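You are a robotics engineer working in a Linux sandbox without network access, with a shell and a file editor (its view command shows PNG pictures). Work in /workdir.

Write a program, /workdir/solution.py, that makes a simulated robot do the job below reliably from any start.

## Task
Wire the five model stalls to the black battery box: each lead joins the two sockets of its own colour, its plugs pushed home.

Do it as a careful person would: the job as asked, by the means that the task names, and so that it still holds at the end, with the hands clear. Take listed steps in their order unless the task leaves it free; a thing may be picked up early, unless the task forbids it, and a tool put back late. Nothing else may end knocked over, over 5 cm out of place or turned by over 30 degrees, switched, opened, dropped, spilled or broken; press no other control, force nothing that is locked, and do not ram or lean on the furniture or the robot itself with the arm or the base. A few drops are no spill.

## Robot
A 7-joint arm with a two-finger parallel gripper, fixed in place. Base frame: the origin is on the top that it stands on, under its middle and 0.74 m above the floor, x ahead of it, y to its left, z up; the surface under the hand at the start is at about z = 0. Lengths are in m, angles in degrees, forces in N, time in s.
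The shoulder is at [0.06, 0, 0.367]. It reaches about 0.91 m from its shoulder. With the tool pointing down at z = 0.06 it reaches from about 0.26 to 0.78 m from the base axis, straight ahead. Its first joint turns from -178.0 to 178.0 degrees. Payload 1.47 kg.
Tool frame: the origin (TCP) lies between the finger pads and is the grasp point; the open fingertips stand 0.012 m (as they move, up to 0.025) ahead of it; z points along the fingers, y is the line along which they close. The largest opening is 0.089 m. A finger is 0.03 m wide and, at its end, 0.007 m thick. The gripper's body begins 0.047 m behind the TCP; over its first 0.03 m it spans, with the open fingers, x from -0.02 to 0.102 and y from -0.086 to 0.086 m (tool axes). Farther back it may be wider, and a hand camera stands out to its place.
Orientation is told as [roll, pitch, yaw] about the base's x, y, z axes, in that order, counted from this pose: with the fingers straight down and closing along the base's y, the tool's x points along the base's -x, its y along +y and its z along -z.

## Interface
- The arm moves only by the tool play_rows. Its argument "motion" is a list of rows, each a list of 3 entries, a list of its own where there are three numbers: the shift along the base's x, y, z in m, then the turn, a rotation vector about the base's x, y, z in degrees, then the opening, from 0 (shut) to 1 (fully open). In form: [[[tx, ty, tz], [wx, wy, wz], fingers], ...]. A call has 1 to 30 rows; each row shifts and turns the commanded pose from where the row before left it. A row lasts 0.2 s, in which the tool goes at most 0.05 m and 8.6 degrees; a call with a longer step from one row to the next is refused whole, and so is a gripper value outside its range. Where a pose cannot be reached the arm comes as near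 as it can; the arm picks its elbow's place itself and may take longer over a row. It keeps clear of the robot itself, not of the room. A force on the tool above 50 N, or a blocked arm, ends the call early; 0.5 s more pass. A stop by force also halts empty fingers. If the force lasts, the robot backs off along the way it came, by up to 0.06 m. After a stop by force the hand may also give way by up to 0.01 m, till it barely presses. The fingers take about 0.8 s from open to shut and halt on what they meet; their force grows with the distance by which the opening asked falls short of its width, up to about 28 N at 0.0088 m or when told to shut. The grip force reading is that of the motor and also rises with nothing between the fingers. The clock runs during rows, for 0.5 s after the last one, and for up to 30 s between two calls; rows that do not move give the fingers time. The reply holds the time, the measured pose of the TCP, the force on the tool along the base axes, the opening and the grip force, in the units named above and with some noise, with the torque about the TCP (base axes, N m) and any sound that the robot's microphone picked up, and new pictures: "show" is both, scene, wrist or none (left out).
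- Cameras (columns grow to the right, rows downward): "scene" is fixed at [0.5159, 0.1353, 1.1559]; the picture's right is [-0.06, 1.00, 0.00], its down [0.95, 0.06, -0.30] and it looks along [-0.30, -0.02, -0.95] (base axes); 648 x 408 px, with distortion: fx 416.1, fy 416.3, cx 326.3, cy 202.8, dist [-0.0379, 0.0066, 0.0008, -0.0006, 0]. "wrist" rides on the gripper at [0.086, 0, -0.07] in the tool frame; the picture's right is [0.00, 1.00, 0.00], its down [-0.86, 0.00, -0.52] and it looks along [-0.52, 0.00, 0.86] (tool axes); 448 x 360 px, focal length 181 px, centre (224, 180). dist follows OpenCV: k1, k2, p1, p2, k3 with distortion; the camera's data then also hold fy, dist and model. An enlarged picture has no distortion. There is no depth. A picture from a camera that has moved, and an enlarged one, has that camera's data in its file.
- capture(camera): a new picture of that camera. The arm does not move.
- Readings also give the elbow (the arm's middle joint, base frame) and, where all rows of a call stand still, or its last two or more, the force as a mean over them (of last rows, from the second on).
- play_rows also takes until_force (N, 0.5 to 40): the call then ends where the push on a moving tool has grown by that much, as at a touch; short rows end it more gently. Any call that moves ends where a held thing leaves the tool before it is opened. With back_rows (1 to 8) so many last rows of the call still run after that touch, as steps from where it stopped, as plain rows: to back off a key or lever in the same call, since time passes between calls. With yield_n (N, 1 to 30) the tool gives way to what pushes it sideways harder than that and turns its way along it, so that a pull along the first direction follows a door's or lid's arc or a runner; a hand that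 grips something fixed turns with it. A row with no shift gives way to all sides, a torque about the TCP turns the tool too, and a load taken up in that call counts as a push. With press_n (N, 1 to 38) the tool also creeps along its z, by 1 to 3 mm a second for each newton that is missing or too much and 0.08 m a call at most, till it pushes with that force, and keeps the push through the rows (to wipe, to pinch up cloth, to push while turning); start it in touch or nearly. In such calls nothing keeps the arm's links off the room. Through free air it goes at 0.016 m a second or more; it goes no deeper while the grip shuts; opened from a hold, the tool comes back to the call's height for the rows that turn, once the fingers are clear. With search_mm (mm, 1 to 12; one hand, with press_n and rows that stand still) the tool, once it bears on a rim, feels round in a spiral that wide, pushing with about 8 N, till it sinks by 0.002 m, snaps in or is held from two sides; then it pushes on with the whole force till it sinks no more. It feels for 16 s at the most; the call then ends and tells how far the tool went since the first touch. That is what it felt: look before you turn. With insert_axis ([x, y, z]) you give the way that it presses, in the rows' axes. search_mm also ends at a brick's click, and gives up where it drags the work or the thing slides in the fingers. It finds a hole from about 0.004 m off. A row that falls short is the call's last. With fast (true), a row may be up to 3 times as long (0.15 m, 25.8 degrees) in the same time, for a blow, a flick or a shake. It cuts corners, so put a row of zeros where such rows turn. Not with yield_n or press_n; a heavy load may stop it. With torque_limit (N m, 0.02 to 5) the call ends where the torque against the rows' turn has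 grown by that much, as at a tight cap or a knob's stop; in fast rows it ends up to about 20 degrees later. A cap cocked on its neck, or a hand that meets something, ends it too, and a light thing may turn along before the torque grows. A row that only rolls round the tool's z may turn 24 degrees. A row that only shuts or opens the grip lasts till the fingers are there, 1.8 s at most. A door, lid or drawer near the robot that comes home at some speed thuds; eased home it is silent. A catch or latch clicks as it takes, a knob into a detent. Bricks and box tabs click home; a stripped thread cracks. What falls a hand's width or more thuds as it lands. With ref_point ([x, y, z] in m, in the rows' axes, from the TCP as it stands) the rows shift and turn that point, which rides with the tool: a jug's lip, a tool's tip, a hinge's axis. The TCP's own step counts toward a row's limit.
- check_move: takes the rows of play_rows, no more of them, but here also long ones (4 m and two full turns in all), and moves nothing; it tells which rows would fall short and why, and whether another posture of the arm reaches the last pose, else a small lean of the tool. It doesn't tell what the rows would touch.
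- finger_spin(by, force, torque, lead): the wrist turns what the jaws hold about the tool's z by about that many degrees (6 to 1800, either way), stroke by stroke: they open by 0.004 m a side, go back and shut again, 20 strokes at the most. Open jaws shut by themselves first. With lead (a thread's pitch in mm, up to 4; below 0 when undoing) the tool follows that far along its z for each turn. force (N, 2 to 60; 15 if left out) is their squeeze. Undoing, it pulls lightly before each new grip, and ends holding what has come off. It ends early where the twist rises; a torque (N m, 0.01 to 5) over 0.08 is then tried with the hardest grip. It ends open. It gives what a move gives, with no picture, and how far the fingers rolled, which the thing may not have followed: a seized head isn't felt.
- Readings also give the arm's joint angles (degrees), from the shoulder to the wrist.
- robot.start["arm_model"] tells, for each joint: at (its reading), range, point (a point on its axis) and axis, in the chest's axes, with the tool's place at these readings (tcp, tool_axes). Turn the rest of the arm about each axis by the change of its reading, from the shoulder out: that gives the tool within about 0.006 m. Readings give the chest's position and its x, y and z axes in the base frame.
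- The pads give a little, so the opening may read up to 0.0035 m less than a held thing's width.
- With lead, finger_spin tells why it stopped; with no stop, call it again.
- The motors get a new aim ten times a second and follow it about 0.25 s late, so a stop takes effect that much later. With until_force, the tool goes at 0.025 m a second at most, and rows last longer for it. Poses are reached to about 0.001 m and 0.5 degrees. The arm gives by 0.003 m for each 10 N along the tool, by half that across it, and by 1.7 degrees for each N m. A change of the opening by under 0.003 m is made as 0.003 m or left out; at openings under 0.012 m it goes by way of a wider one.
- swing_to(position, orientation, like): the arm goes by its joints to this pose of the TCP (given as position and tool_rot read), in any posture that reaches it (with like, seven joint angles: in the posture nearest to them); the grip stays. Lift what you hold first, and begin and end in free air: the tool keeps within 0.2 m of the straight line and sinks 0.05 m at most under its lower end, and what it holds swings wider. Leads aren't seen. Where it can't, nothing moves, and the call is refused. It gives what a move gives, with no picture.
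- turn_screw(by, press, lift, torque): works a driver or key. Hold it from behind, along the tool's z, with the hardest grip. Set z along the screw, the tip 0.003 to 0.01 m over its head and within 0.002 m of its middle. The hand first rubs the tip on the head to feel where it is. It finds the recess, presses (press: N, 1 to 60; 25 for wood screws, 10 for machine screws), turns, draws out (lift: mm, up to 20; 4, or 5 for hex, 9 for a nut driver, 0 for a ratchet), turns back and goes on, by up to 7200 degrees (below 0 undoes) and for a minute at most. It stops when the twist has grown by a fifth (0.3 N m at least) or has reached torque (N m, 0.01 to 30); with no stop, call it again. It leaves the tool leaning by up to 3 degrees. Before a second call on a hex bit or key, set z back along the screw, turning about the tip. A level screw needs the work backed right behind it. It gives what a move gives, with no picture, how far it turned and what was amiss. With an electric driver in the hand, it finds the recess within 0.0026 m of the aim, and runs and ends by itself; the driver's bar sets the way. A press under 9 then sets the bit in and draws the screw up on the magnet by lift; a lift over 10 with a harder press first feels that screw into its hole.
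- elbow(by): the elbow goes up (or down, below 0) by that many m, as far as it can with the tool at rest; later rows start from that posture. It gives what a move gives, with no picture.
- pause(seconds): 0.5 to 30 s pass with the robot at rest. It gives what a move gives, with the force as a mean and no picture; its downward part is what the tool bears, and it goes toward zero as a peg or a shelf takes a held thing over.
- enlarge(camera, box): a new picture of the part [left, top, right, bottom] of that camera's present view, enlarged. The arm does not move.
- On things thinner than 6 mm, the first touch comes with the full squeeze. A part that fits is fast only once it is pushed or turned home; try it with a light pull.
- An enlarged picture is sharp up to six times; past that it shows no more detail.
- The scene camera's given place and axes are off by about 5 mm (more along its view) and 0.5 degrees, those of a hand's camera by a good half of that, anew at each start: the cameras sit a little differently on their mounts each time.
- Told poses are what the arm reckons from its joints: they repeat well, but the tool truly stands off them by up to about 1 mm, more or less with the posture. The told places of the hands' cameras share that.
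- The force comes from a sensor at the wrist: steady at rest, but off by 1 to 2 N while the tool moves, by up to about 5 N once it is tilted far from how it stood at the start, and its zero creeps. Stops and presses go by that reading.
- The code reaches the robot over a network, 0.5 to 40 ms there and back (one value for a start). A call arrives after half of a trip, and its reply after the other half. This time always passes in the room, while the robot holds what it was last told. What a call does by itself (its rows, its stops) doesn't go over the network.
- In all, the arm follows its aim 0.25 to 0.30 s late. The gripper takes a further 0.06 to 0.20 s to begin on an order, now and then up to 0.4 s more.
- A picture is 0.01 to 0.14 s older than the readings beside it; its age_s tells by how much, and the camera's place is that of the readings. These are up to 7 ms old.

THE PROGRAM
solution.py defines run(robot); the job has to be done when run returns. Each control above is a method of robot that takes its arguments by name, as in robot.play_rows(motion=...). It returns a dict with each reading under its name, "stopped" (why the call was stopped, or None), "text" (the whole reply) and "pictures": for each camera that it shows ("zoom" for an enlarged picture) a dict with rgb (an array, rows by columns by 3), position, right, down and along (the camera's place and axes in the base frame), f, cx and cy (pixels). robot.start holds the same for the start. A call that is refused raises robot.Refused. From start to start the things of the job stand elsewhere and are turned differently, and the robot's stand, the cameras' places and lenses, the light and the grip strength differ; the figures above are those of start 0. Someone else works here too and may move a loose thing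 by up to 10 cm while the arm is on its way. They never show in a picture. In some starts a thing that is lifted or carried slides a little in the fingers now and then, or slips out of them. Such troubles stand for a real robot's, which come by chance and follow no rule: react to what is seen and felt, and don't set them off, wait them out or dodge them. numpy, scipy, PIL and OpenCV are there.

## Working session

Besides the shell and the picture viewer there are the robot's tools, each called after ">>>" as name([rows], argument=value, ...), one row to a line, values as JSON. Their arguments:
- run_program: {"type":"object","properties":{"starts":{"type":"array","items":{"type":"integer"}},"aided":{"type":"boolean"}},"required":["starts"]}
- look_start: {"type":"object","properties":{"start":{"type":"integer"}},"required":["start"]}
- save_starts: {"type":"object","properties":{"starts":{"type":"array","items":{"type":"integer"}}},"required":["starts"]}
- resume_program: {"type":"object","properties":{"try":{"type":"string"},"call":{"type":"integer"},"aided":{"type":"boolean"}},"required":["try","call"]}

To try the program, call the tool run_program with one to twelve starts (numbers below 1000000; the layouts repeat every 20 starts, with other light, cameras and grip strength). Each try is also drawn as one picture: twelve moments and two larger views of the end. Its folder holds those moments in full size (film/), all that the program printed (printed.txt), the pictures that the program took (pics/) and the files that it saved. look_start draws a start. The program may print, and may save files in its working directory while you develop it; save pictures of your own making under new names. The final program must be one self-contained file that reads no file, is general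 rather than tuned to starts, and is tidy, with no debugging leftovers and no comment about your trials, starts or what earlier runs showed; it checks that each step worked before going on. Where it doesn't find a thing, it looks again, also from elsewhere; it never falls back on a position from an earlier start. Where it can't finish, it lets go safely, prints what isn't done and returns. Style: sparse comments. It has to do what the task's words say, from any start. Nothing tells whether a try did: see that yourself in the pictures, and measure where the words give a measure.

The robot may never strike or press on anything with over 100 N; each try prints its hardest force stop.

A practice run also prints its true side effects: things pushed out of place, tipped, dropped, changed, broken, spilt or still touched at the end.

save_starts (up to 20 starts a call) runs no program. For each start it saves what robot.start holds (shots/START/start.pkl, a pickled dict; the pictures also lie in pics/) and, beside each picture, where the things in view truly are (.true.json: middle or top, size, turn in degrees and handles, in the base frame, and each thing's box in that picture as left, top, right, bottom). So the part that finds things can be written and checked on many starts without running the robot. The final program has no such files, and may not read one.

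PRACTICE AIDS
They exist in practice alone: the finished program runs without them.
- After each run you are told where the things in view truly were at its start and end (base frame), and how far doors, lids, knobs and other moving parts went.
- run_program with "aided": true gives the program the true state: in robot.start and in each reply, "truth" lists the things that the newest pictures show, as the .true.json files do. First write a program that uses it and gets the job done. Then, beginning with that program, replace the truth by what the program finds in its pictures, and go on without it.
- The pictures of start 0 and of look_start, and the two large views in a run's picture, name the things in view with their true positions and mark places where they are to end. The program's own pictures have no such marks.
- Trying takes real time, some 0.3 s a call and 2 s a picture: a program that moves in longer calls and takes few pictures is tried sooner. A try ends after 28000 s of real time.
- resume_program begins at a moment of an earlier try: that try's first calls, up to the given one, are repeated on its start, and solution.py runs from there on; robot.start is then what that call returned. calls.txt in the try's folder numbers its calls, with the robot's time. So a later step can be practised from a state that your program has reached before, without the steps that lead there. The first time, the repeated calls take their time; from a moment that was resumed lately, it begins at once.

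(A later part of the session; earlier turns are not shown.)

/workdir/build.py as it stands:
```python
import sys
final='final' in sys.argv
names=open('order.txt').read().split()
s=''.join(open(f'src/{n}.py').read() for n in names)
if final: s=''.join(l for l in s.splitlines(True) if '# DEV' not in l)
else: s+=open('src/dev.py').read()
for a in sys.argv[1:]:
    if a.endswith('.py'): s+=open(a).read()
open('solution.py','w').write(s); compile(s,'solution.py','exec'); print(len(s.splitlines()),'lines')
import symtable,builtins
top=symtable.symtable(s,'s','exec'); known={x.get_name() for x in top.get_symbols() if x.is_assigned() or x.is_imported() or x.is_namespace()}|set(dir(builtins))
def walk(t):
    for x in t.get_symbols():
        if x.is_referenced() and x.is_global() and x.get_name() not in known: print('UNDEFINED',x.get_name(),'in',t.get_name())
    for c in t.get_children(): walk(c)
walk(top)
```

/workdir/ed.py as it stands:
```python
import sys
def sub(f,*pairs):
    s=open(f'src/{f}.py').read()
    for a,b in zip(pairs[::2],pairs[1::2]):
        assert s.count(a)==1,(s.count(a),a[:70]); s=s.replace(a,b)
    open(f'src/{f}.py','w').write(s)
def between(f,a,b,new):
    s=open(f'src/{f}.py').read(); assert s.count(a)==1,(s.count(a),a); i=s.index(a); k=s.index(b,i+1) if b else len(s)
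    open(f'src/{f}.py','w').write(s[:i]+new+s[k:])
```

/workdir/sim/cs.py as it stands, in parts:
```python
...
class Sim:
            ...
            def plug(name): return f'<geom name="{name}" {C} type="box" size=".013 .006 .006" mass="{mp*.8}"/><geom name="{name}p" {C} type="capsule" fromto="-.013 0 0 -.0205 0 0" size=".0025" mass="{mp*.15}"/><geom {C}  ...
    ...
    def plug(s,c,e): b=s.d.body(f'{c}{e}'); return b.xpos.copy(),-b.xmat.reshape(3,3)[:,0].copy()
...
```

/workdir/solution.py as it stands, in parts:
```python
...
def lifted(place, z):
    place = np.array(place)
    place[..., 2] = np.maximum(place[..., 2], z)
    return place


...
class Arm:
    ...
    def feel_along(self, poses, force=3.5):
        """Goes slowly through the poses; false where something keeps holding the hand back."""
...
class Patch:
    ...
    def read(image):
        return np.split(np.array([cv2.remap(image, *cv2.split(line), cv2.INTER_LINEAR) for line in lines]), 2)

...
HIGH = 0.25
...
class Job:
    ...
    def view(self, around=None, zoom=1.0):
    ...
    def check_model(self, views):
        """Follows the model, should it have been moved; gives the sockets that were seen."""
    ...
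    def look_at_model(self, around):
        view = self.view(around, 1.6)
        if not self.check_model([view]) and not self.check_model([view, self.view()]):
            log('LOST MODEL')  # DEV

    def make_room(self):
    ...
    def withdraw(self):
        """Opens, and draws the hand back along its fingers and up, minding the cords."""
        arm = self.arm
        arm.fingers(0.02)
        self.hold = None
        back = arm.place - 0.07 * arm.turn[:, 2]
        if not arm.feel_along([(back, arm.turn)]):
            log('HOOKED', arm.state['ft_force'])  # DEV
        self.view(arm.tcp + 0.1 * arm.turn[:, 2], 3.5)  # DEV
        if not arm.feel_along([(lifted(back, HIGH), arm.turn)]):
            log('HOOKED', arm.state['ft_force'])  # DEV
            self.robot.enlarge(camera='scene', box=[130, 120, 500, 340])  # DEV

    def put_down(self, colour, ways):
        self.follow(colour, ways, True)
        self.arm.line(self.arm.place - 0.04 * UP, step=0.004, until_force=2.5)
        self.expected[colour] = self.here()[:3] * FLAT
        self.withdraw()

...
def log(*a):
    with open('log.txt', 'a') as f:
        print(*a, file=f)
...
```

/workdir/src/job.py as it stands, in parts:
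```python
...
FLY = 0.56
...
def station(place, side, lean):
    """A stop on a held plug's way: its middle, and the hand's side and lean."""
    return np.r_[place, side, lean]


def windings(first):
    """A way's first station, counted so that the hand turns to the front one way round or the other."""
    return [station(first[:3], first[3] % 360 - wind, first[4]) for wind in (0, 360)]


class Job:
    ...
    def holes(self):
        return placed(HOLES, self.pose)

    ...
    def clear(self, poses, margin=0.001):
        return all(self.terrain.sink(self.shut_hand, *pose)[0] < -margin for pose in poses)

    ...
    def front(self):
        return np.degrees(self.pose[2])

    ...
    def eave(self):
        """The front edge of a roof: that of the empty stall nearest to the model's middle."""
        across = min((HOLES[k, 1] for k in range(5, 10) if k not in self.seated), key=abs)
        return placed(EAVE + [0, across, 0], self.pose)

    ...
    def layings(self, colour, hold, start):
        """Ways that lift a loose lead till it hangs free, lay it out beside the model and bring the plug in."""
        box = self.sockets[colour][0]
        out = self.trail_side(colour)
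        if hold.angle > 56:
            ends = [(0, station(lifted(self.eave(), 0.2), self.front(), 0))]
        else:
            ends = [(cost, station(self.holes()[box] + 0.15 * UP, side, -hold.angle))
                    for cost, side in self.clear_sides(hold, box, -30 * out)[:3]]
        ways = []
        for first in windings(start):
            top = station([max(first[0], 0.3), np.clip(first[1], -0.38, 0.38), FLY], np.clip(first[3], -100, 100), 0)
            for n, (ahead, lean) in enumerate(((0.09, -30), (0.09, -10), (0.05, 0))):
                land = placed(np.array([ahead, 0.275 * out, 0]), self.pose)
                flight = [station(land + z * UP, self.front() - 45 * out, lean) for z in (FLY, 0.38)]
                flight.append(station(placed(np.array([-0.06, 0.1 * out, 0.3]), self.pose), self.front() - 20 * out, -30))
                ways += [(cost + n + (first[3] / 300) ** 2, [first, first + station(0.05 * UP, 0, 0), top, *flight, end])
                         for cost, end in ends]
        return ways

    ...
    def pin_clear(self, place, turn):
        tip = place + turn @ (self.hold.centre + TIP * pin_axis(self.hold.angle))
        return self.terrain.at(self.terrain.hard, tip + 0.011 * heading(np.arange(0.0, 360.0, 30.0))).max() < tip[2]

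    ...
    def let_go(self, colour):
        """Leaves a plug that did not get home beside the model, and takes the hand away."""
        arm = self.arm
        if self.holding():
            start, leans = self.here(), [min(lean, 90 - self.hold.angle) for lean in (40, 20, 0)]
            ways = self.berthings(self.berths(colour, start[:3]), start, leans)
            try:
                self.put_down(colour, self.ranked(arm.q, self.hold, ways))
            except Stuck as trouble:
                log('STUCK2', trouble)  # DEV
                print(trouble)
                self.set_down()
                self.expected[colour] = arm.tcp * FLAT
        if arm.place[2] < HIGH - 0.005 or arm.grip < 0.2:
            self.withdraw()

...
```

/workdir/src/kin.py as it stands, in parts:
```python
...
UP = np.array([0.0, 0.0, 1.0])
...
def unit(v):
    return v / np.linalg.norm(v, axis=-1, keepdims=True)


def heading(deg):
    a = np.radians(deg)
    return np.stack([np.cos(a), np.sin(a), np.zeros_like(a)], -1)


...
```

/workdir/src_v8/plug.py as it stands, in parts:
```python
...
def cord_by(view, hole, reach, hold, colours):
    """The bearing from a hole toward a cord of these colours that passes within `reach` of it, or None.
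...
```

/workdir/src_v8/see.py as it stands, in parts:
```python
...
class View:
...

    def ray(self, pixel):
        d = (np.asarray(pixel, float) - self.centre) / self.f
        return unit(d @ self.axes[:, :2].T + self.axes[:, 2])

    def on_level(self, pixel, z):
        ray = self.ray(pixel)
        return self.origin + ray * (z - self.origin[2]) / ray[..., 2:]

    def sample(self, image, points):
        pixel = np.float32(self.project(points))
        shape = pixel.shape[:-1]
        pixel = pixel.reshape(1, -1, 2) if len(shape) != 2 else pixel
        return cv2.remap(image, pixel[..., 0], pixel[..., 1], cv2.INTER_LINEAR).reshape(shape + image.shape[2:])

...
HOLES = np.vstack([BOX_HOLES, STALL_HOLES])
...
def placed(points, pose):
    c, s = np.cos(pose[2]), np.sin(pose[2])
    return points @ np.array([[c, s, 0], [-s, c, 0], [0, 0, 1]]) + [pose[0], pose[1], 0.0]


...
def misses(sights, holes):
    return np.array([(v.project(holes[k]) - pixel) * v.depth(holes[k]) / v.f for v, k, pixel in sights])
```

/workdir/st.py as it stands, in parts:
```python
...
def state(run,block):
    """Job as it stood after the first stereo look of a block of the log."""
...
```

```bash
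cd /workdir && python3 - <<'E'
exec(open('ed.py').read())
sub('job',"""        if not self.check_model([view]) and not self.check_model([view, self.view()]):
            log('LOST MODEL')  # DEV
""","""        if not self.check_model([view]):
            self.check_model([view, self.view()])
""")
between('job',"        if not arm.feel_along([(back, arm.turn)]):","    def put_down",'''        for place in back + np.outer([0, 0.04, -0.04], arm.turn[:, 1]):
            if arm.feel_along([(place, arm.turn), (lifted(place, HIGH), arm.turn)]):
                return
            log('HOOKED', arm.state['ft_force'])  # DEV

''')
sub('job','"""Opens, and draws the hand back along its fingers and up, minding the cords."""','"""Opens, and draws the hand back along its fingers and up; where a cord holds it, by way of a side."""')
E
cat > lint.py <<'E'
import ast,re,collections
s=open('/workdir/solution.py').read(); t=ast.parse(s)
print('long',[n+1 for n,l in enumerate(s.splitlines()) if len(l)>120])
words=collections.Counter(re.findall(r'[A-Za-z_]\w*',s))
defs=[n.name for n in ast.walk(t) if isinstance(n,(ast.FunctionDef,ast.ClassDef))]+[x.id for n in t.body if isinstance(n,ast.Assign) for tt in n.targets for x in ast.walk(tt) if isinstance(x,ast.Name)]
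print('unused',[d for d in defs if words[d]<2])
for f in ast.walk(t):
    if isinstance(f,ast.FunctionDef):
        st={n.id for n in ast.walk(f) if isinstance(n,ast.Name) and isinstance(n.ctx,ast.Store)}|{a.arg for a in f.args.args}
        ld={n.id for n in ast.walk(f) if isinstance(n,ast.Name) and isinstance(n.ctx,ast.Load)}
        u=st-ld-{'_','self'}
        if u: print(f.name,u)
attrs=collections.Counter((n.attr,type(n.ctx).__name__) for n in ast.walk(t) if isinstance(n,ast.Attribute))
print([a for a,c in attrs if c=='Store' and (a,'Load') not in attrs])
E
python3 build.py final && python3 lint.py; sed -n '/^def run/,$p' solution.py; sed -n '/def withdraw/,/def put_down/p' solution.py
```

```text
1753 lines
long [735, 829, 1084, 1157, 1266, 1267, 1557, 1594]
unused ['run', 'on_level']
find_model {'score'}
[]
def run(robot):
    job = Job(robot)
    try:
        job.work()
    except (Stuck, robot.Refused) as trouble:
        print(trouble)
        if job.holding():
            job.set_down()
        job.withdraw()
    missing = [c for c in COLOURS if c not in job.sockets or job.empty(c)]
    print("Not wired: " + ", ".join(missing) if missing else "All five leads are wired.")
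    def withdraw(self):
        """Opens, and draws the hand back along its fingers and up; where a cord holds it, by way of a side."""
        arm = self.arm
        arm.fingers(0.02)
        self.hold = None
        back = arm.place - 0.07 * arm.turn[:, 2]
        for place in back + np.outer([0, 0.04, -0.04], arm.turn[:, 1]):
            if arm.feel_along([(place, arm.turn), (lifted(place, HIGH), arm.turn)]):
                return

    def put_down(self, colour, ways):
```

```bash
cd /workdir && sed -n '/def anchor/,/# Planning/p' src/job.py; awk 'length>120 && !/# DEV/{print FILENAME":"FNR": "$0}' src/{kin,arm,see,plug,world,push,job}.py
```

```text
    def anchor(self, colour):
        """Where the cord leaves the plug that is home already, if one is."""
        for k in self.sockets[colour]:
            if k in self.seated:
                return self.holes()[k] + 0.04 * UP
        return None

    def find(self, colour, afresh):
        """Looks for the loose plugs of a lead where they should be, then farther afield."""
        aims = [self.expected[colour]] * 2 if colour in self.expected else []
        aims += list(placed(np.array([[0, y, 0] for y in (0, 0.25, -0.25)] + [[0.17, y, 0] for y in (0.17, -0.17)]
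                                     + [[0, 0.42, 0], [0, -0.42, 0]]), self.pose))
        for n, aim in enumerate(aims):
            try:
                views = self.stereo(aim, 2.0 if n == 0 else 1.6, afresh or n > 0)
            except Stuck:
                continue
            if np.linalg.norm(aim[:2] - self.pose[:2]) < 0.2:
                self.check_model(views)
            if self.plugs_in(views, colour, aim):
                return self.loose[colour]
        raise Stuck(f"no loose {colour} plug is to be seen")

    # Planning
src/world.py:63:             self.unseen[(np.max([v.sample(b, points) for v, b in zip(views, self.bare)], 0) > 0.7) & (self.unseen > z)] = z
src/push.py:29:             if z < floor or (push > (self.least if solid else self.peak) if snapped else push > most or solid and feeling):
src/job.py:209:                 return np.r_[(misses(sights, placed(HOLES, x)) * weights).ravel(), (x - self.pose) / [0.004, 0.004, 0.02]]
src/job.py:286:         if np.ptp(ground) == 0 and -1.4 < (plug.centre[2] - ground[0] - 0.006) / height < 0.6 and abs(plug.axis[2]) < slope:
src/job.py:397:                 flight.append(station(placed(np.array([-0.06, 0.1 * out, 0.3]), self.pose), self.front() - 20 * out, -30))
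src/job.py:398:                 ways += [(cost + n + (first[3] / 300) ** 2, [first, first + station(0.05 * UP, 0, 0), top, *flight, end])
src/job.py:695:                              if self.clear([(p + 0.003 * heading(a), turn)], 0.002) and self.pin_clear(p, turn)), middle)
src/job.py:733:             toward = cord_by(view, self.holes()[socket], 0.0054 if bearings else 0.0066, self.hold, self.moved - {colour})
```

```bash
cd /workdir && python3 - <<'E'
exec(open('ed.py').read())
sub('world',"""            self.unseen[(np.max([v.sample(b, points) for v, b in zip(views, self.bare)], 0) > 0.7) & (self.unseen > z)] = z
""","""            empty = np.max([v.sample(b, points) for v, b in zip(views, self.bare)], 0) > 0.7
            self.unseen[empty & (self.unseen > z)] = z
""")
sub('push',"""            if z < floor or (push > (self.least if solid else self.peak) if snapped else push > most or solid and feeling):
""","""            enough = (self.least if solid else self.peak) if snapped else most
            if z < floor or push > enough or (solid and feeling and not snapped):
""")
sub('see',"""    def ray(self, pixel):
        d = (np.asarray(pixel, float) - self.centre) / self.f
        return unit(d @ self.axes[:, :2].T + self.axes[:, 2])

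    def on_level(self, pixel, z):
        ray = self.ray(pixel)
        return self.origin + ray * (z - self.origin[2]) / ray[..., 2:]

""","")
sub('job',"""                return np.r_[(misses(sights, placed(HOLES, x)) * weights).ravel(), (x - self.pose) / [0.004, 0.004, 0.02]]
""","""                change = (x - self.pose) / [0.004, 0.004, 0.02]
                return np.r_[(misses(sights, placed(HOLES, x)) * weights).ravel(), change]
""","""        if np.ptp(ground) == 0 and -1.4 < (plug.centre[2] - ground[0] - 0.006) / height < 0.6 and abs(plug.axis[2]) < slope:
""","""        above = plug.centre[2] - ground[0] - 0.006
        if np.ptp(ground) == 0 and -1.4 < above / height < 0.6 and abs(plug.axis[2]) < slope:
""","""        ways = []
        for first in windings(start):
""","""        ways, inward = [], station(placed(np.array([-0.06, 0.1 * out, 0.3]), self.pose), self.front() - 20 * out, -30)
        for first in windings(start):
""","""                flight = [station(land + z * UP, self.front() - 45 * out, lean) for z in (FLY, 0.38)]
                flight.append(station(placed(np.array([-0.06, 0.1 * out, 0.3]), self.pose), self.front() - 20 * out, -30))
                ways += [(cost + n + (first[3] / 300) ** 2, [first, first + station(0.05 * UP, 0, 0), top, *flight, end])
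                         for cost, end in ends]
""","""                flight = [first, first + station(0.05 * UP, 0, 0), top]
                flight += [station(land + z * UP, self.front() - 45 * out, lean) for z in (FLY, 0.38)]
                ways += [(cost + n + (first[3] / 300) ** 2, [*flight, inward, end]) for cost, end in ends]
""","""                             if self.clear([(p + 0.003 * heading(a), turn)], 0.002) and self.pin_clear(p, turn)), middle)
                       for middle, a in zip(axis, turns)]
""","""                             if self.clear([(p + 0.003 * heading(a), turn)], 0.002) and self.pin_clear(p, turn)),
                            middle) for middle, a in zip(axis, turns)]
""","""            toward = cord_by(view, self.holes()[socket], 0.0054 if bearings else 0.0066, self.hold, self.moved - {colour})
""","""            reach = 0.0054 if bearings else 0.0066
            toward = cord_by(view, self.holes()[socket], reach, self.hold, self.moved - {colour})
""","""        across = min((HOLES[k, 1] for k in range(5, 10) if k not in self.seated), key=abs)
""","""        across = min((HOLES[k, 1] for k in range(5, 10) if k not in self.seated), key=abs, default=0.0)
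""","""            except Stuck as trouble:
                failed = True
""","""            except (Stuck, self.robot.Refused) as trouble:
                failed = True
""")
E
grep -n "\.ray(\|on_level" src/*.py; python3 build.py final && python3 lint.py; python3 build.py; cp -r src src_v9
```

```text
1749 lines
long []
unused ['run']
find_model {'score'}
[]
1861 lines
```

>>> run_program(starts=[82,102,77,97,92,74,71,60,66,63,69,78], aided=true)

```text
start 82: the program ran to its end; ended at 1311 s after 953 calls; force stops 0; side effects: none; picture: runs/042_start82/film.png
truly, at the start (base frame, m): red lead middle [0.281, 0.415, 0.016]; red plug middle [0.159, 0.436, 0.02], turned -90.0 degrees; red plug middle [0.159, 0.394, 0.02], turned -90.0 degrees; yellow lead middle [0.271, -0.153, 0.016]; yellow plug middle [0.148, -0.142, 0.02], turned -85.0 degrees; yellow plug middle [0.152, -0.184, 0.02], turned -85.0 degrees; green lead middle [0.278, -0.237, 0.016]; green plug middle [0.155, -0.226, 0.02], turned -85.0 degrees; green plug middle [0.159, -0.268, 0.02], turned -85.0 degrees; blue lead middle [0.281, 0.495, 0.016]; blue plug middle [0.159, 0.516, 0.02], turned -90.0 degrees; blue plug middle [0.159, 0.474, 0.02], turned -90.0 degrees; white lead middle [0.281, 0.335, 0.016]; white plug middle [0.159, 0.356, 0.02], turned -90.0 degrees; white plug middle [0.159, 0.314, 0.02], turned -90.0 degrees; model stall street middle [0.235, 0.102, 0.04], turned -90.0 degrees
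truly, at the end (base frame, m): red lead middle [0.236, 0.106, 0.093]; red plug middle [0.285, 0.228, 0.042], turned 154.0 degrees; red plug middle [0.214, 0.094, 0.056], turned 4.0 degrees; yellow lead middle [0.267, 0.038, 0.06]; yellow plug middle [0.29, 0.164, 0.043], turned 152.0 degrees; yellow plug middle [0.218, 0.042, 0.056], turned 128.0 degrees; green lead middle [0.237, 0.208, 0.054]; green plug middle [0.207, 0.198, 0.056], turned 82.0 degrees; green plug middle [0.294, 0.1, 0.042], turned 45.0 degrees; blue lead middle [0.241, -0.049, 0.053]; blue plug middle [0.299, 0.036, 0.042], turned 144.0 degrees; blue plug middle [0.222, -0.009, 0.056], turned 105.0 degrees; white lead middle [0.274, 0.094, 0.054]; white plug middle [0.304, -0.028, 0.043], turned -48.0 degrees; white plug middle [0.211, 0.146, 0.056], turned 73.0 degrees; model stall street middle [0.284, 0.099, 0.04], turned -86.0 degrees
the hand cannot be brought over the yellow plug
the arm finds no way with the red plug
All five leads are wired.

start 102: the program ran to its end; ended at 1169 s after 829 calls; force stops 0; side effects: none; picture: runs/042_start102/film.png
truly, at the start (base frame, m): red lead middle [0.281, 0.415, 0.016]; red plug middle [0.159, 0.436, 0.02], turned -90.0 degrees; red plug middle [0.159, 0.394, 0.02], turned -90.0 degrees; yellow lead middle [0.271, -0.153, 0.016]; yellow plug middle [0.148, -0.142, 0.02], turned -85.0 degrees; yellow plug middle [0.152, -0.184, 0.02], turned -85.0 degrees; green lead middle [0.278, -0.237, 0.016]; green plug middle [0.155, -0.226, 0.02], turned -85.0 degrees; green plug middle [0.159, -0.268, 0.02], turned -85.0 degrees; blue lead middle [0.281, 0.495, 0.016]; blue plug middle [0.159, 0.516, 0.02], turned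 -90.0 degrees; blue plug middle [0.159, 0.474, 0.02], turned -90.0 degrees; white lead middle [0.281, 0.335, 0.016]; white plug middle [0.159, 0.356, 0.02], turned -90.0 degrees; white plug middle [0.159, 0.314, 0.02], turned -90.0 degrees; model stall street middle [0.235, 0.102, 0.04], turned -90.0 degrees
truly, at the end (base frame, m): red lead middle [0.244, 0.106, 0.071]; red plug middle [0.281, 0.23, 0.042], turned 151.0 degrees; red plug middle [0.202, 0.102, 0.056], turned 122.0 degrees; yellow lead middle [0.227, 0.081, 0.075]; yellow plug middle [0.202, 0.05, 0.057], turned 122.0 degrees; yellow plug middle [0.281, 0.166, 0.043], turned -121.0 degrees; green lead middle [0.246, 0.193, 0.067]; green plug middle [0.201, 0.205, 0.056], turned 78.0 degrees; green plug middle [0.282, 0.102, 0.042], turned 130.0 degrees; blue lead middle [0.203, -0.022, 0.054]; blue plug middle [0.282, 0.037, 0.043], turned 50.0 degrees; blue plug middle [0.203, -0.002, 0.056], turned 51.0 degrees; white lead middle [0.251, 0.098, 0.058]; white plug middle [0.283, -0.026, 0.043], turned -50.0 degrees; white plug middle [0.201, 0.153, 0.056], turned 61.0 degrees; model stall street middle [0.272, 0.102, 0.04], turned -90.0 degrees
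All five leads are wired.

start 77: the program ran to its end; ended at 953 s after 688 calls; force stops 0; side effects: none; picture: runs/042_start77/film.png
truly, at the start (base frame, m): red lead middle [0.305, 0.418, 0.016]; red plug middle [0.183, 0.436, 0.02], turned -89.0 degrees; red plug middle [0.184, 0.394, 0.02], turned -89.0 degrees; yellow lead middle [0.263, -0.154, 0.016]; yellow plug middle [0.141, -0.134, 0.02], turned -89.0 degrees; yellow plug middle [0.142, -0.176, 0.02], turned -89.0 degrees; green lead middle [0.264, -0.238, 0.016]; green plug middle [0.142, -0.218, 0.02], turned -89.0 degrees; green plug middle [0.142, -0.26, 0.02], turned -89.0 degrees; blue lead middle [0.303, 0.498, 0.016]; blue plug middle [0.181, 0.516, 0.02], turned -89.0 degrees; blue plug middle [0.182, 0.474, 0.02], turned -89.0 degrees; white lead middle [0.307, 0.338, 0.016]; white plug middle [0.185, 0.356, 0.02], turned -89.0 degrees; white plug middle [0.186, 0.314, 0.02], turned -89.0 degrees; model stall street middle [0.232, 0.1, 0.04], turned -91.0 degrees
truly, at the end (base frame, m): red lead middle [0.259, 0.099, 0.064]; red plug middle [0.28, 0.227, 0.042], turned 150.0 degrees; red plug middle [0.2, 0.1, 0.056], turned 102.0 degrees; yellow lead middle [0.235, 0.04, 0.06]; yellow plug middle [0.28, 0.163, 0.043], turned 147.0 degrees; yellow plug middle [0.199, 0.048, 0.056], turned 123.0 degrees; green lead middle [0.239, 0.188, 0.067]; green plug middle [0.2, 0.204, 0.056], turned 76.0 degrees; green plug middle [0.279, 0.099, 0.042], turned 131.0 degrees; blue lead middle [0.213, -0.045, 0.051]; blue plug middle [0.279, 0.036, 0.042], turned 140.0 degrees; blue plug middle [0.199, -0.004, 0.056], turned 100.0 degrees; white lead middle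 [0.263, 0.094, 0.052]; white plug middle [0.279, -0.029, 0.042], turned -52.0 degrees; white plug middle [0.2, 0.152, 0.056], turned 69.0 degrees; model stall street middle [0.269, 0.099, 0.04], turned -90.0 degrees
All five leads are wired.

start 97: the program ran to its end; ended at 1021 s after 749 calls; force stops 0; side effects: none; picture: runs/042_start97/film.png
truly, at the start (base frame, m): red lead middle [0.305, 0.418, 0.016]; red plug middle [0.183, 0.436, 0.02], turned -89.0 degrees; red plug middle [0.184, 0.394, 0.02], turned -89.0 degrees; yellow lead middle [0.263, -0.154, 0.016]; yellow plug middle [0.141, -0.134, 0.02], turned -89.0 degrees; yellow plug middle [0.142, -0.176, 0.02], turned -89.0 degrees; green lead middle [0.264, -0.238, 0.016]; green plug middle [0.142, -0.218, 0.02], turned -89.0 degrees; green plug middle [0.142, -0.26, 0.02], turned -89.0 degrees; blue lead middle [0.303, 0.498, 0.016]; blue plug middle [0.181, 0.516, 0.02], turned -89.0 degrees; blue plug middle [0.182, 0.474, 0.02], turned -89.0 degrees; white lead middle [0.307, 0.338, 0.016]; white plug middle [0.185, 0.356, 0.02], turned -89.0 degrees; white plug middle [0.186, 0.314, 0.02], turned -89.0 degrees; wide lead board middle [0.279, 0.418, 0.007], turned -89.0 degrees
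truly, at the end (base frame, m): red lead middle [0.233, 0.102, 0.095]; red plug middle [0.28, 0.227, 0.042], turned 150.0 degrees; red plug middle [0.199, 0.101, 0.056], turned 101.0 degrees; yellow lead middle [0.247, 0.04, 0.06]; yellow plug middle [0.279, 0.163, 0.043], turned 146.0 degrees; yellow plug middle [0.198, 0.049, 0.057], turned 124.0 degrees; green lead middle [0.231, 0.191, 0.065]; green plug middle [0.2, 0.204, 0.056], turned 116.0 degrees; green plug middle [0.279, 0.099, 0.042], turned 131.0 degrees; blue lead middle [0.23, -0.021, 0.074]; blue plug middle [0.278, 0.036, 0.042], turned 50.0 degrees; blue plug middle [0.198, -0.003, 0.056], turned 120.0 degrees; white lead middle [0.258, 0.095, 0.054]; white plug middle [0.278, -0.028, 0.042], turned -52.0 degrees; white plug middle [0.199, 0.152, 0.056], turned 59.0 degrees; model stall street middle [0.269, 0.1, 0.04], turned -91.0 degrees
All five leads are wired.

start 92: the program ran to its end; ended at 1159 s after 813 calls; force stops 0; side effects: none; picture: runs/042_start92/film.png
truly, at the start (base frame, m): red lead middle [0.275, 0.424, 0.016]; red plug middle [0.152, 0.438, 0.02], turned -86.0 degrees; red plug middle [0.155, 0.396, 0.02], turned -86.0 degrees; yellow lead middle [0.286, -0.163, 0.016]; yellow plug middle [0.168, -0.129, 0.02], turned -96.0 degrees; yellow plug middle [0.163, -0.17, 0.02], turned -96.0 degrees; green lead middle [0.277, -0.246, 0.016]; green plug middle [0.159, -0.212, 0.02], turned -96.0 degrees; green plug middle [0.154, -0.254, 0.02], turned -96.0 degrees; blue lead middle [0.27, 0.504, 0.016]; blue plug middle [0.147, 0.518, 0.02], turned -86.0 degrees; blue plug middle [0.15, 0.476, 0.02], turned -86.0 degrees; white lead middle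 [0.28, 0.344, 0.016]; white plug middle [0.157, 0.358, 0.02], turned -86.0 degrees; white plug middle [0.16, 0.316, 0.02], turned -86.0 degrees; wide lead board middle [0.249, 0.423, 0.007], turned -86.0 degrees
truly, at the end (base frame, m): red lead middle [0.233, 0.091, 0.08]; red plug middle [0.276, 0.218, 0.042], turned 151.0 degrees; red plug middle [0.2, 0.088, 0.057], turned 104.0 degrees; yellow lead middle [0.253, 0.053, 0.054]; yellow plug middle [0.201, 0.036, 0.056], turned 123.0 degrees; yellow plug middle [0.278, 0.155, 0.042], turned -123.0 degrees; green lead middle [0.228, 0.198, 0.067]; green plug middle [0.197, 0.192, 0.056], turned 79.0 degrees; green plug middle [0.28, 0.091, 0.043], turned -139.0 degrees; blue lead middle [0.24, -0.041, 0.067]; blue plug middle [0.281, 0.026, 0.042], turned 142.0 degrees; blue plug middle [0.203, -0.016, 0.056], turned 102.0 degrees; white lead middle [0.261, 0.08, 0.052]; white plug middle [0.284, -0.038, 0.043], turned -49.0 degrees; white plug middle [0.198, 0.14, 0.056], turned 71.0 degrees; model stall street middle [0.27, 0.09, 0.04], turned -88.0 degrees
the arm finds no way with the red plug
All five leads are wired.

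start 74: the program ran to its end; ended at 1001 s after 727 calls; force stops 0; side effects: none; picture: runs/042_start74/film.png
truly, at the start (base frame, m): red lead middle [0.329, 0.372, 0.016]; red plug middle [0.207, 0.387, 0.02], turned -87.0 degrees; red plug middle [0.209, 0.345, 0.02], turned -87.0 degrees; yellow lead middle [0.357, -0.207, 0.016]; yellow plug middle [0.236, -0.184, 0.02], turned -91.0 degrees; yellow plug middle [0.235, -0.226, 0.02], turned -91.0 degrees; green lead middle [0.355, -0.291, 0.016]; green plug middle [0.234, -0.268, 0.02], turned -91.0 degrees; green plug middle [0.233, -0.31, 0.02], turned -91.0 degrees; blue lead middle [0.326, 0.452, 0.016]; blue plug middle [0.203, 0.467, 0.02], turned -87.0 degrees; blue plug middle [0.205, 0.425, 0.02], turned -87.0 degrees; white lead middle [0.333, 0.292, 0.016]; white plug middle [0.21, 0.307, 0.02], turned -87.0 degrees; white plug middle [0.212, 0.265, 0.02], turned -87.0 degrees; wide lead board middle [0.303, 0.371, 0.007], turned -87.0 degrees
truly, at the end (base frame, m): red lead middle [0.266, 0.047, 0.078]; red plug middle [0.286, 0.179, 0.043], turned 156.0 degrees; red plug middle [0.22, 0.044, 0.056], turned 109.0 degrees; yellow lead middle [0.287, -0.009, 0.065]; yellow plug middle [0.225, -0.008, 0.056], turned 118.0 degrees; yellow plug middle [0.293, 0.115, 0.043], turned -116.0 degrees; green lead middle [0.248, 0.138, 0.067]; green plug middle [0.209, 0.147, 0.056], turned 83.0 degrees; green plug middle [0.299, 0.052, 0.043], turned 136.0 degrees; blue lead middle [0.249, -0.096, 0.053]; blue plug middle [0.306, -0.012, 0.042], turned 56.0 degrees; blue plug middle [0.23, -0.059, 0.056], turned 106.0 degrees; white lead middle [0.279, 0.053, 0.052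]; white plug middle [0.214, 0.096, 0.057], turned 73.0 degrees; white plug middle [0.312, -0.075, 0.043], turned 128.0 degrees; model stall street middle [0.289, 0.051, 0.04], turned -84.0 degrees
All five leads are wired.

start 71: the program ran to its end; ended at 1000 s after 707 calls; force stops 0; side effects: blue lead is still touched; picture: runs/042_start71/film.png
truly, at the start (base frame, m): red lead middle [0.281, 0.415, 0.016]; red plug middle [0.159, 0.436, 0.02], turned -90.0 degrees; red plug middle [0.159, 0.394, 0.02], turned -90.0 degrees; yellow lead middle [0.3, -0.144, 0.016]; yellow plug middle [0.18, -0.116, 0.02], turned -93.0 degrees; yellow plug middle [0.178, -0.158, 0.02], turned -93.0 degrees; green lead middle [0.295, -0.228, 0.016]; green plug middle [0.175, -0.2, 0.02], turned -93.0 degrees; green plug middle [0.173, -0.242, 0.02], turned -93.0 degrees; blue lead middle [0.281, 0.495, 0.016]; blue plug middle [0.159, 0.516, 0.02], turned -90.0 degrees; blue plug middle [0.159, 0.474, 0.02], turned -90.0 degrees; white lead middle [0.281, 0.335, 0.016]; white plug middle [0.159, 0.356, 0.02], turned -90.0 degrees; white plug middle [0.159, 0.314, 0.02], turned -90.0 degrees; model stall street middle [0.25, 0.094, 0.04], turned -93.0 degrees
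truly, at the end (base frame, m): red lead middle [0.275, 0.093, 0.065]; red plug middle [0.302, 0.218, 0.043], turned 148.0 degrees; red plug middle [0.216, 0.095, 0.056], turned 100.0 degrees; yellow lead middle [0.253, 0.034, 0.058]; yellow plug middle [0.299, 0.154, 0.043], turned 143.0 degrees; yellow plug middle [0.213, 0.043, 0.056], turned 120.0 degrees; green lead middle [0.249, 0.176, 0.067]; green plug middle [0.221, 0.199, 0.056], turned 74.0 degrees; green plug middle [0.296, 0.091, 0.042], turned -142.0 degrees; blue lead middle [0.208, -0.028, 0.071]; blue plug middle [0.293, 0.028, 0.044], turned 47.0 degrees; blue plug middle [0.211, -0.009, 0.056], turned 97.0 degrees; white lead middle [0.275, 0.089, 0.055]; white plug middle [0.29, -0.038, 0.043], turned -54.0 degrees; white plug middle [0.219, 0.147, 0.057], turned 66.0 degrees; model stall street middle [0.286, 0.091, 0.04], turned -93.0 degrees
All five leads are wired.

start 60: the program ran to its end; ended at 1403 s after 1037 calls; force stops 0; side effects: none; picture: runs/042_start60/film.png
truly, at the start (base frame, m): red lead middle [0.331, 0.265, 0.016]; red plug middle [0.209, 0.286, 0.02], turned -90.0 degrees; red plug middle [0.209, 0.244, 0.02], turned -90.0 degrees; yellow lead middle [0.334, -0.32, 0.016]; yellow plug middle [0.217, -0.283, 0.02], turned -98.0 degrees; yellow plug middle [0.211, -0.324, 0.02], turned -98.0 degrees; green lead middle [0.323, -0.403, 0.016]; green plug middle [0.205, -0.366, 0.02], turned -98.0 degrees; green plug middle [0.2, -0.408, 0.02], turned -98.0 degrees; blue lead middle [0.331, 0.345, 0.016]; blue plug middle [0.209, 0.366, 0.02], turned -90.0 degrees; blue plug middle [0.209, 0.324, 0.02], turned -90.0 degrees; white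 lead middle [0.331, 0.185, 0.016]; white plug middle [0.209, 0.206, 0.02], turned -90.0 degrees; white plug middle [0.209, 0.164, 0.02], turned -90.0 degrees; wide lead board middle [0.305, 0.265, 0.007], turned -90.0 degrees
truly, at the end (base frame, m): red lead middle [0.247, -0.045, 0.08]; red plug middle [0.305, 0.078, 0.042], turned 150.0 degrees; red plug middle [0.225, -0.049, 0.056], turned 0.0 degrees; yellow lead middle [0.287, -0.096, 0.054]; yellow plug middle [0.305, 0.014, 0.043], turned 137.0 degrees; yellow plug middle [0.225, -0.101, 0.056], turned 126.0 degrees; green lead middle [0.275, 0.067, 0.056]; green plug middle [0.225, 0.055, 0.056], turned 76.0 degrees; green plug middle [0.305, -0.05, 0.042], turned 42.0 degrees; blue lead middle [0.24, -0.191, 0.053]; blue plug middle [0.305, -0.114, 0.042], turned 50.0 degrees; blue plug middle [0.225, -0.153, 0.056], turned 101.0 degrees; white lead middle [0.294, -0.062, 0.061]; white plug middle [0.225, 0.003, 0.057], turned 25.0 degrees; white plug middle [0.305, -0.178, 0.043], turned 121.0 degrees; model stall street middle [0.295, -0.05, 0.04], turned -90.0 degrees
the green plug has shifted in the fingers
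the arm finds no way with the red plug
All five leads are wired.

start 66: the program ran to its end; ended at 972 s after 706 calls; force stops 0; side effects: none; picture: runs/042_start66/film.png
truly, at the start (base frame, m): red lead middle [0.34, 0.285, 0.016]; red plug middle [0.217, 0.289, 0.02], turned -82.0 degrees; red plug middle [0.223, 0.248, 0.02], turned -82.0 degrees; yellow lead middle [0.353, -0.282, 0.016]; yellow plug middle [0.231, -0.261, 0.02], turned -90.0 degrees; yellow plug middle [0.231, -0.303, 0.02], turned -90.0 degrees; green lead middle [0.352, -0.366, 0.016]; green plug middle [0.231, -0.345, 0.02], turned -90.0 degrees; green plug middle [0.231, -0.387, 0.02], turned -90.0 degrees; blue lead middle [0.33, 0.364, 0.016]; blue plug middle [0.206, 0.369, 0.02], turned -82.0 degrees; blue plug middle [0.212, 0.327, 0.02], turned -82.0 degrees; white lead middle [0.351, 0.205, 0.016]; white plug middle [0.228, 0.21, 0.02], turned -82.0 degrees; white plug middle [0.233, 0.169, 0.02], turned -82.0 degrees; model stall street middle [0.267, -0.053, 0.04], turned -91.0 degrees
truly, at the end (base frame, m): red lead middle [0.261, -0.052, 0.094]; red plug middle [0.311, 0.073, 0.043], turned 149.0 degrees; red plug middle [0.228, -0.052, 0.056], turned 100.0 degrees; yellow lead middle [0.265, -0.096, 0.067]; yellow plug middle [0.309, 0.01, 0.042], turned 57.0 degrees; yellow plug middle [0.226, -0.104, 0.057], turned 120.0 degrees; green lead middle [0.269, 0.034, 0.067]; green plug middle [0.23, 0.052, 0.056], turned 76.0 degrees; green plug middle [0.307, -0.055, 0.043], turned 119.0 degrees; blue lead middle [0.248, -0.189, 0.058]; blue plug middle [0.306, -0.118, 0.042], turned 49.0 degrees; blue plug middle [0.225, -0.156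, 0.057], turned 99.0 degrees; white lead middle [0.266, -0.076, 0.061]; white plug middle [0.305, -0.182, 0.042], turned 29.0 degrees; white plug middle [0.229, 0.0, 0.057], turned 57.0 degrees; model stall street middle [0.298, -0.054, 0.04], turned -91.0 degrees
All five leads are wired.

start 63: the program ran to its end; ended at 1009 s after 735 calls; force stops 0; side effects: none; picture: runs/042_start63/film.png
truly, at the start (base frame, m): red lead middle [0.32, 0.315, 0.016]; red plug middle [0.198, 0.337, 0.02], turned -90.0 degrees; red plug middle [0.198, 0.295, 0.02], turned -90.0 degrees; yellow lead middle [0.342, -0.245, 0.016]; yellow plug middle [0.221, -0.219, 0.02], turned -92.0 degrees; yellow plug middle [0.22, -0.261, 0.02], turned -92.0 degrees; green lead middle [0.339, -0.329, 0.016]; green plug middle [0.218, -0.303, 0.02], turned -92.0 degrees; green plug middle [0.217, -0.345, 0.02], turned -92.0 degrees; blue lead middle [0.321, 0.396, 0.016]; blue plug middle [0.199, 0.417, 0.02], turned -90.0 degrees; blue plug middle [0.199, 0.375, 0.02], turned -90.0 degrees; white lead middle [0.319, 0.235, 0.016]; white plug middle [0.198, 0.257, 0.02], turned -90.0 degrees; white plug middle [0.198, 0.215, 0.02], turned -90.0 degrees; wide lead board middle [0.294, 0.316, 0.007], turned -90.0 degrees
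truly, at the end (base frame, m): red lead middle [0.252, -0.006, 0.078]; red plug middle [0.3, 0.122, 0.043], turned 152.0 degrees; red plug middle [0.224, -0.008, 0.056], turned 123.0 degrees; yellow lead middle [0.278, -0.044, 0.055]; yellow plug middle [0.225, -0.06, 0.056], turned 123.0 degrees; yellow plug middle [0.302, 0.058, 0.043], turned -122.0 degrees; green lead middle [0.262, 0.078, 0.058]; green plug middle [0.304, -0.006, 0.042], turned 43.0 degrees; green plug middle [0.221, 0.096, 0.056], turned 79.0 degrees; blue lead middle [0.247, -0.144, 0.059]; blue plug middle [0.306, -0.07, 0.042], turned 51.0 degrees; blue plug middle [0.227, -0.112, 0.056], turned 103.0 degrees; white lead middle [0.286, -0.017, 0.052]; white plug middle [0.308, -0.134, 0.043], turned -57.0 degrees; white plug middle [0.222, 0.044, 0.057], turned 71.0 degrees; model stall street middle [0.294, -0.006, 0.04], turned -88.0 degrees
All five leads are wired.

start 69: the program ran to its end; ended at 957 s after 701 calls; force stops 0; side effects: none; picture: runs/042_start69/film.png
truly, at the start (base frame, m): red lead middle [0.329, 0.371, 0.016]; red plug middle [0.207, 0.386, 0.02], turned -87.0 degrees; red plug middle [0.209, 0.344, 0.02], turned -87.0 degrees; yellow lead middle [0.338, -0.196, 0.016]; yellow plug middle [0.22, -0.162, 0.02], turned -96.0 degrees; yellow plug middle [0.215, -0.203, 0.02], turned -96.0 degrees; green lead middle [0.329, -0.279, 0.016]; green plug middle [0.211, -0.245, 0.02], turned -96.0 degrees; green plug middle [0.206, -0.287, 0.02], turned -96.0 degrees; blue lead middle [0.325, 0.451, 0.016]; blue plug middle [0.202, 0.466, 0.02], turned -87.0 degrees; blue plug middle [0.205, 0.424, 0.02], turned -87.0 degrees; white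 lead middle [0.334, 0.291, 0.016]; white plug middle [0.211, 0.306, 0.02], turned -87.0 degrees; white plug middle [0.213, 0.264, 0.02], turned -87.0 degrees; model stall street middle [0.282, 0.056, 0.04], turned -91.0 degrees
truly, at the end (base frame, m): red lead middle [0.26, 0.059, 0.092]; red plug middle [0.308, 0.184, 0.042], turned 150.0 degrees; red plug middle [0.227, 0.057, 0.056], turned 102.0 degrees; yellow lead middle [0.257, 0.01, 0.061]; yellow plug middle [0.226, 0.005, 0.056], turned 110.0 degrees; yellow plug middle [0.307, 0.12, 0.042], turned -122.0 degrees; green lead middle [0.265, 0.147, 0.067]; green plug middle [0.228, 0.161, 0.056], turned 76.0 degrees; green plug middle [0.307, 0.056, 0.043], turned 129.0 degrees; blue lead middle [0.242, -0.083, 0.057]; blue plug middle [0.306, -0.008, 0.043], turned 49.0 degrees; blue plug middle [0.226, -0.047, 0.056], turned 100.0 degrees; white lead middle [0.267, 0.047, 0.057]; white plug middle [0.305, -0.072, 0.043], turned 29.0 degrees; white plug middle [0.227, 0.109, 0.056], turned 48.0 degrees; model stall street middle [0.297, 0.056, 0.04], turned -91.0 degrees
All five leads are wired.

start 78: the program ran to its end; ended at 996 s after 697 calls; force stops 0; side effects: none; picture: runs/042_start78/film.png
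truly, at the start (base frame, m): red lead middle [0.333, 0.323, 0.016]; red plug middle [0.211, 0.338, 0.02], turned -87.0 degrees; red plug middle [0.213, 0.296, 0.02], turned -87.0 degrees; yellow lead middle [0.291, -0.255, 0.016]; yellow plug middle [0.168, -0.245, 0.02], turned -85.0 degrees; yellow plug middle [0.172, -0.286, 0.02], turned -85.0 degrees; green lead middle [0.298, -0.339, 0.016]; green plug middle [0.175, -0.328, 0.02], turned -85.0 degrees; green plug middle [0.179, -0.37, 0.02], turned -85.0 degrees; blue lead middle [0.329, 0.403, 0.016]; blue plug middle [0.206, 0.418, 0.02], turned -87.0 degrees; blue plug middle [0.209, 0.376, 0.02], turned -87.0 degrees; white lead middle [0.337, 0.243, 0.016]; white plug middle [0.215, 0.258, 0.02], turned -87.0 degrees; white plug middle [0.217, 0.217, 0.02], turned -87.0 degrees; wide lead board middle [0.307, 0.322, 0.007], turned -87.0 degrees
truly, at the end (base frame, m): red lead middle [0.262, 0.003, 0.095]; red plug middle [0.308, 0.129, 0.042], turned 150.0 degrees; red plug middle [0.227, 0.002, 0.056], turned 102.0 degrees; yellow lead middle [0.258, -0.05, 0.061]; yellow plug middle [0.226, -0.05, 0.056], turned 121.0 degrees; yellow plug middle [0.307, 0.065, 0.042], turned -122.0 degrees; green lead middle [0.264, 0.087, 0.066]; green plug middle [0.228, 0.106, 0.056], turned 77.0 degrees; green plug middle [0.307, 0.001, 0.042], turned 131.0 degrees; blue lead middle [0.256, -0.123, 0.07]; blue plug middle [0.306, -0.063, 0.042], turned 49.0 degrees; blue plug middle [0.226, -0.102, 0.057], turned 100.0 degrees; white lead middle [0.268, -0.017, 0.058]; white plug middle [0.306, -0.128, 0.042], turned 29.0 degrees; white plug middle [0.227, 0.054, 0.056], turned 67.0 degrees; model stall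 street middle [0.297, 0.001, 0.04], turned -90.0 degrees
All five leads are wired.
```

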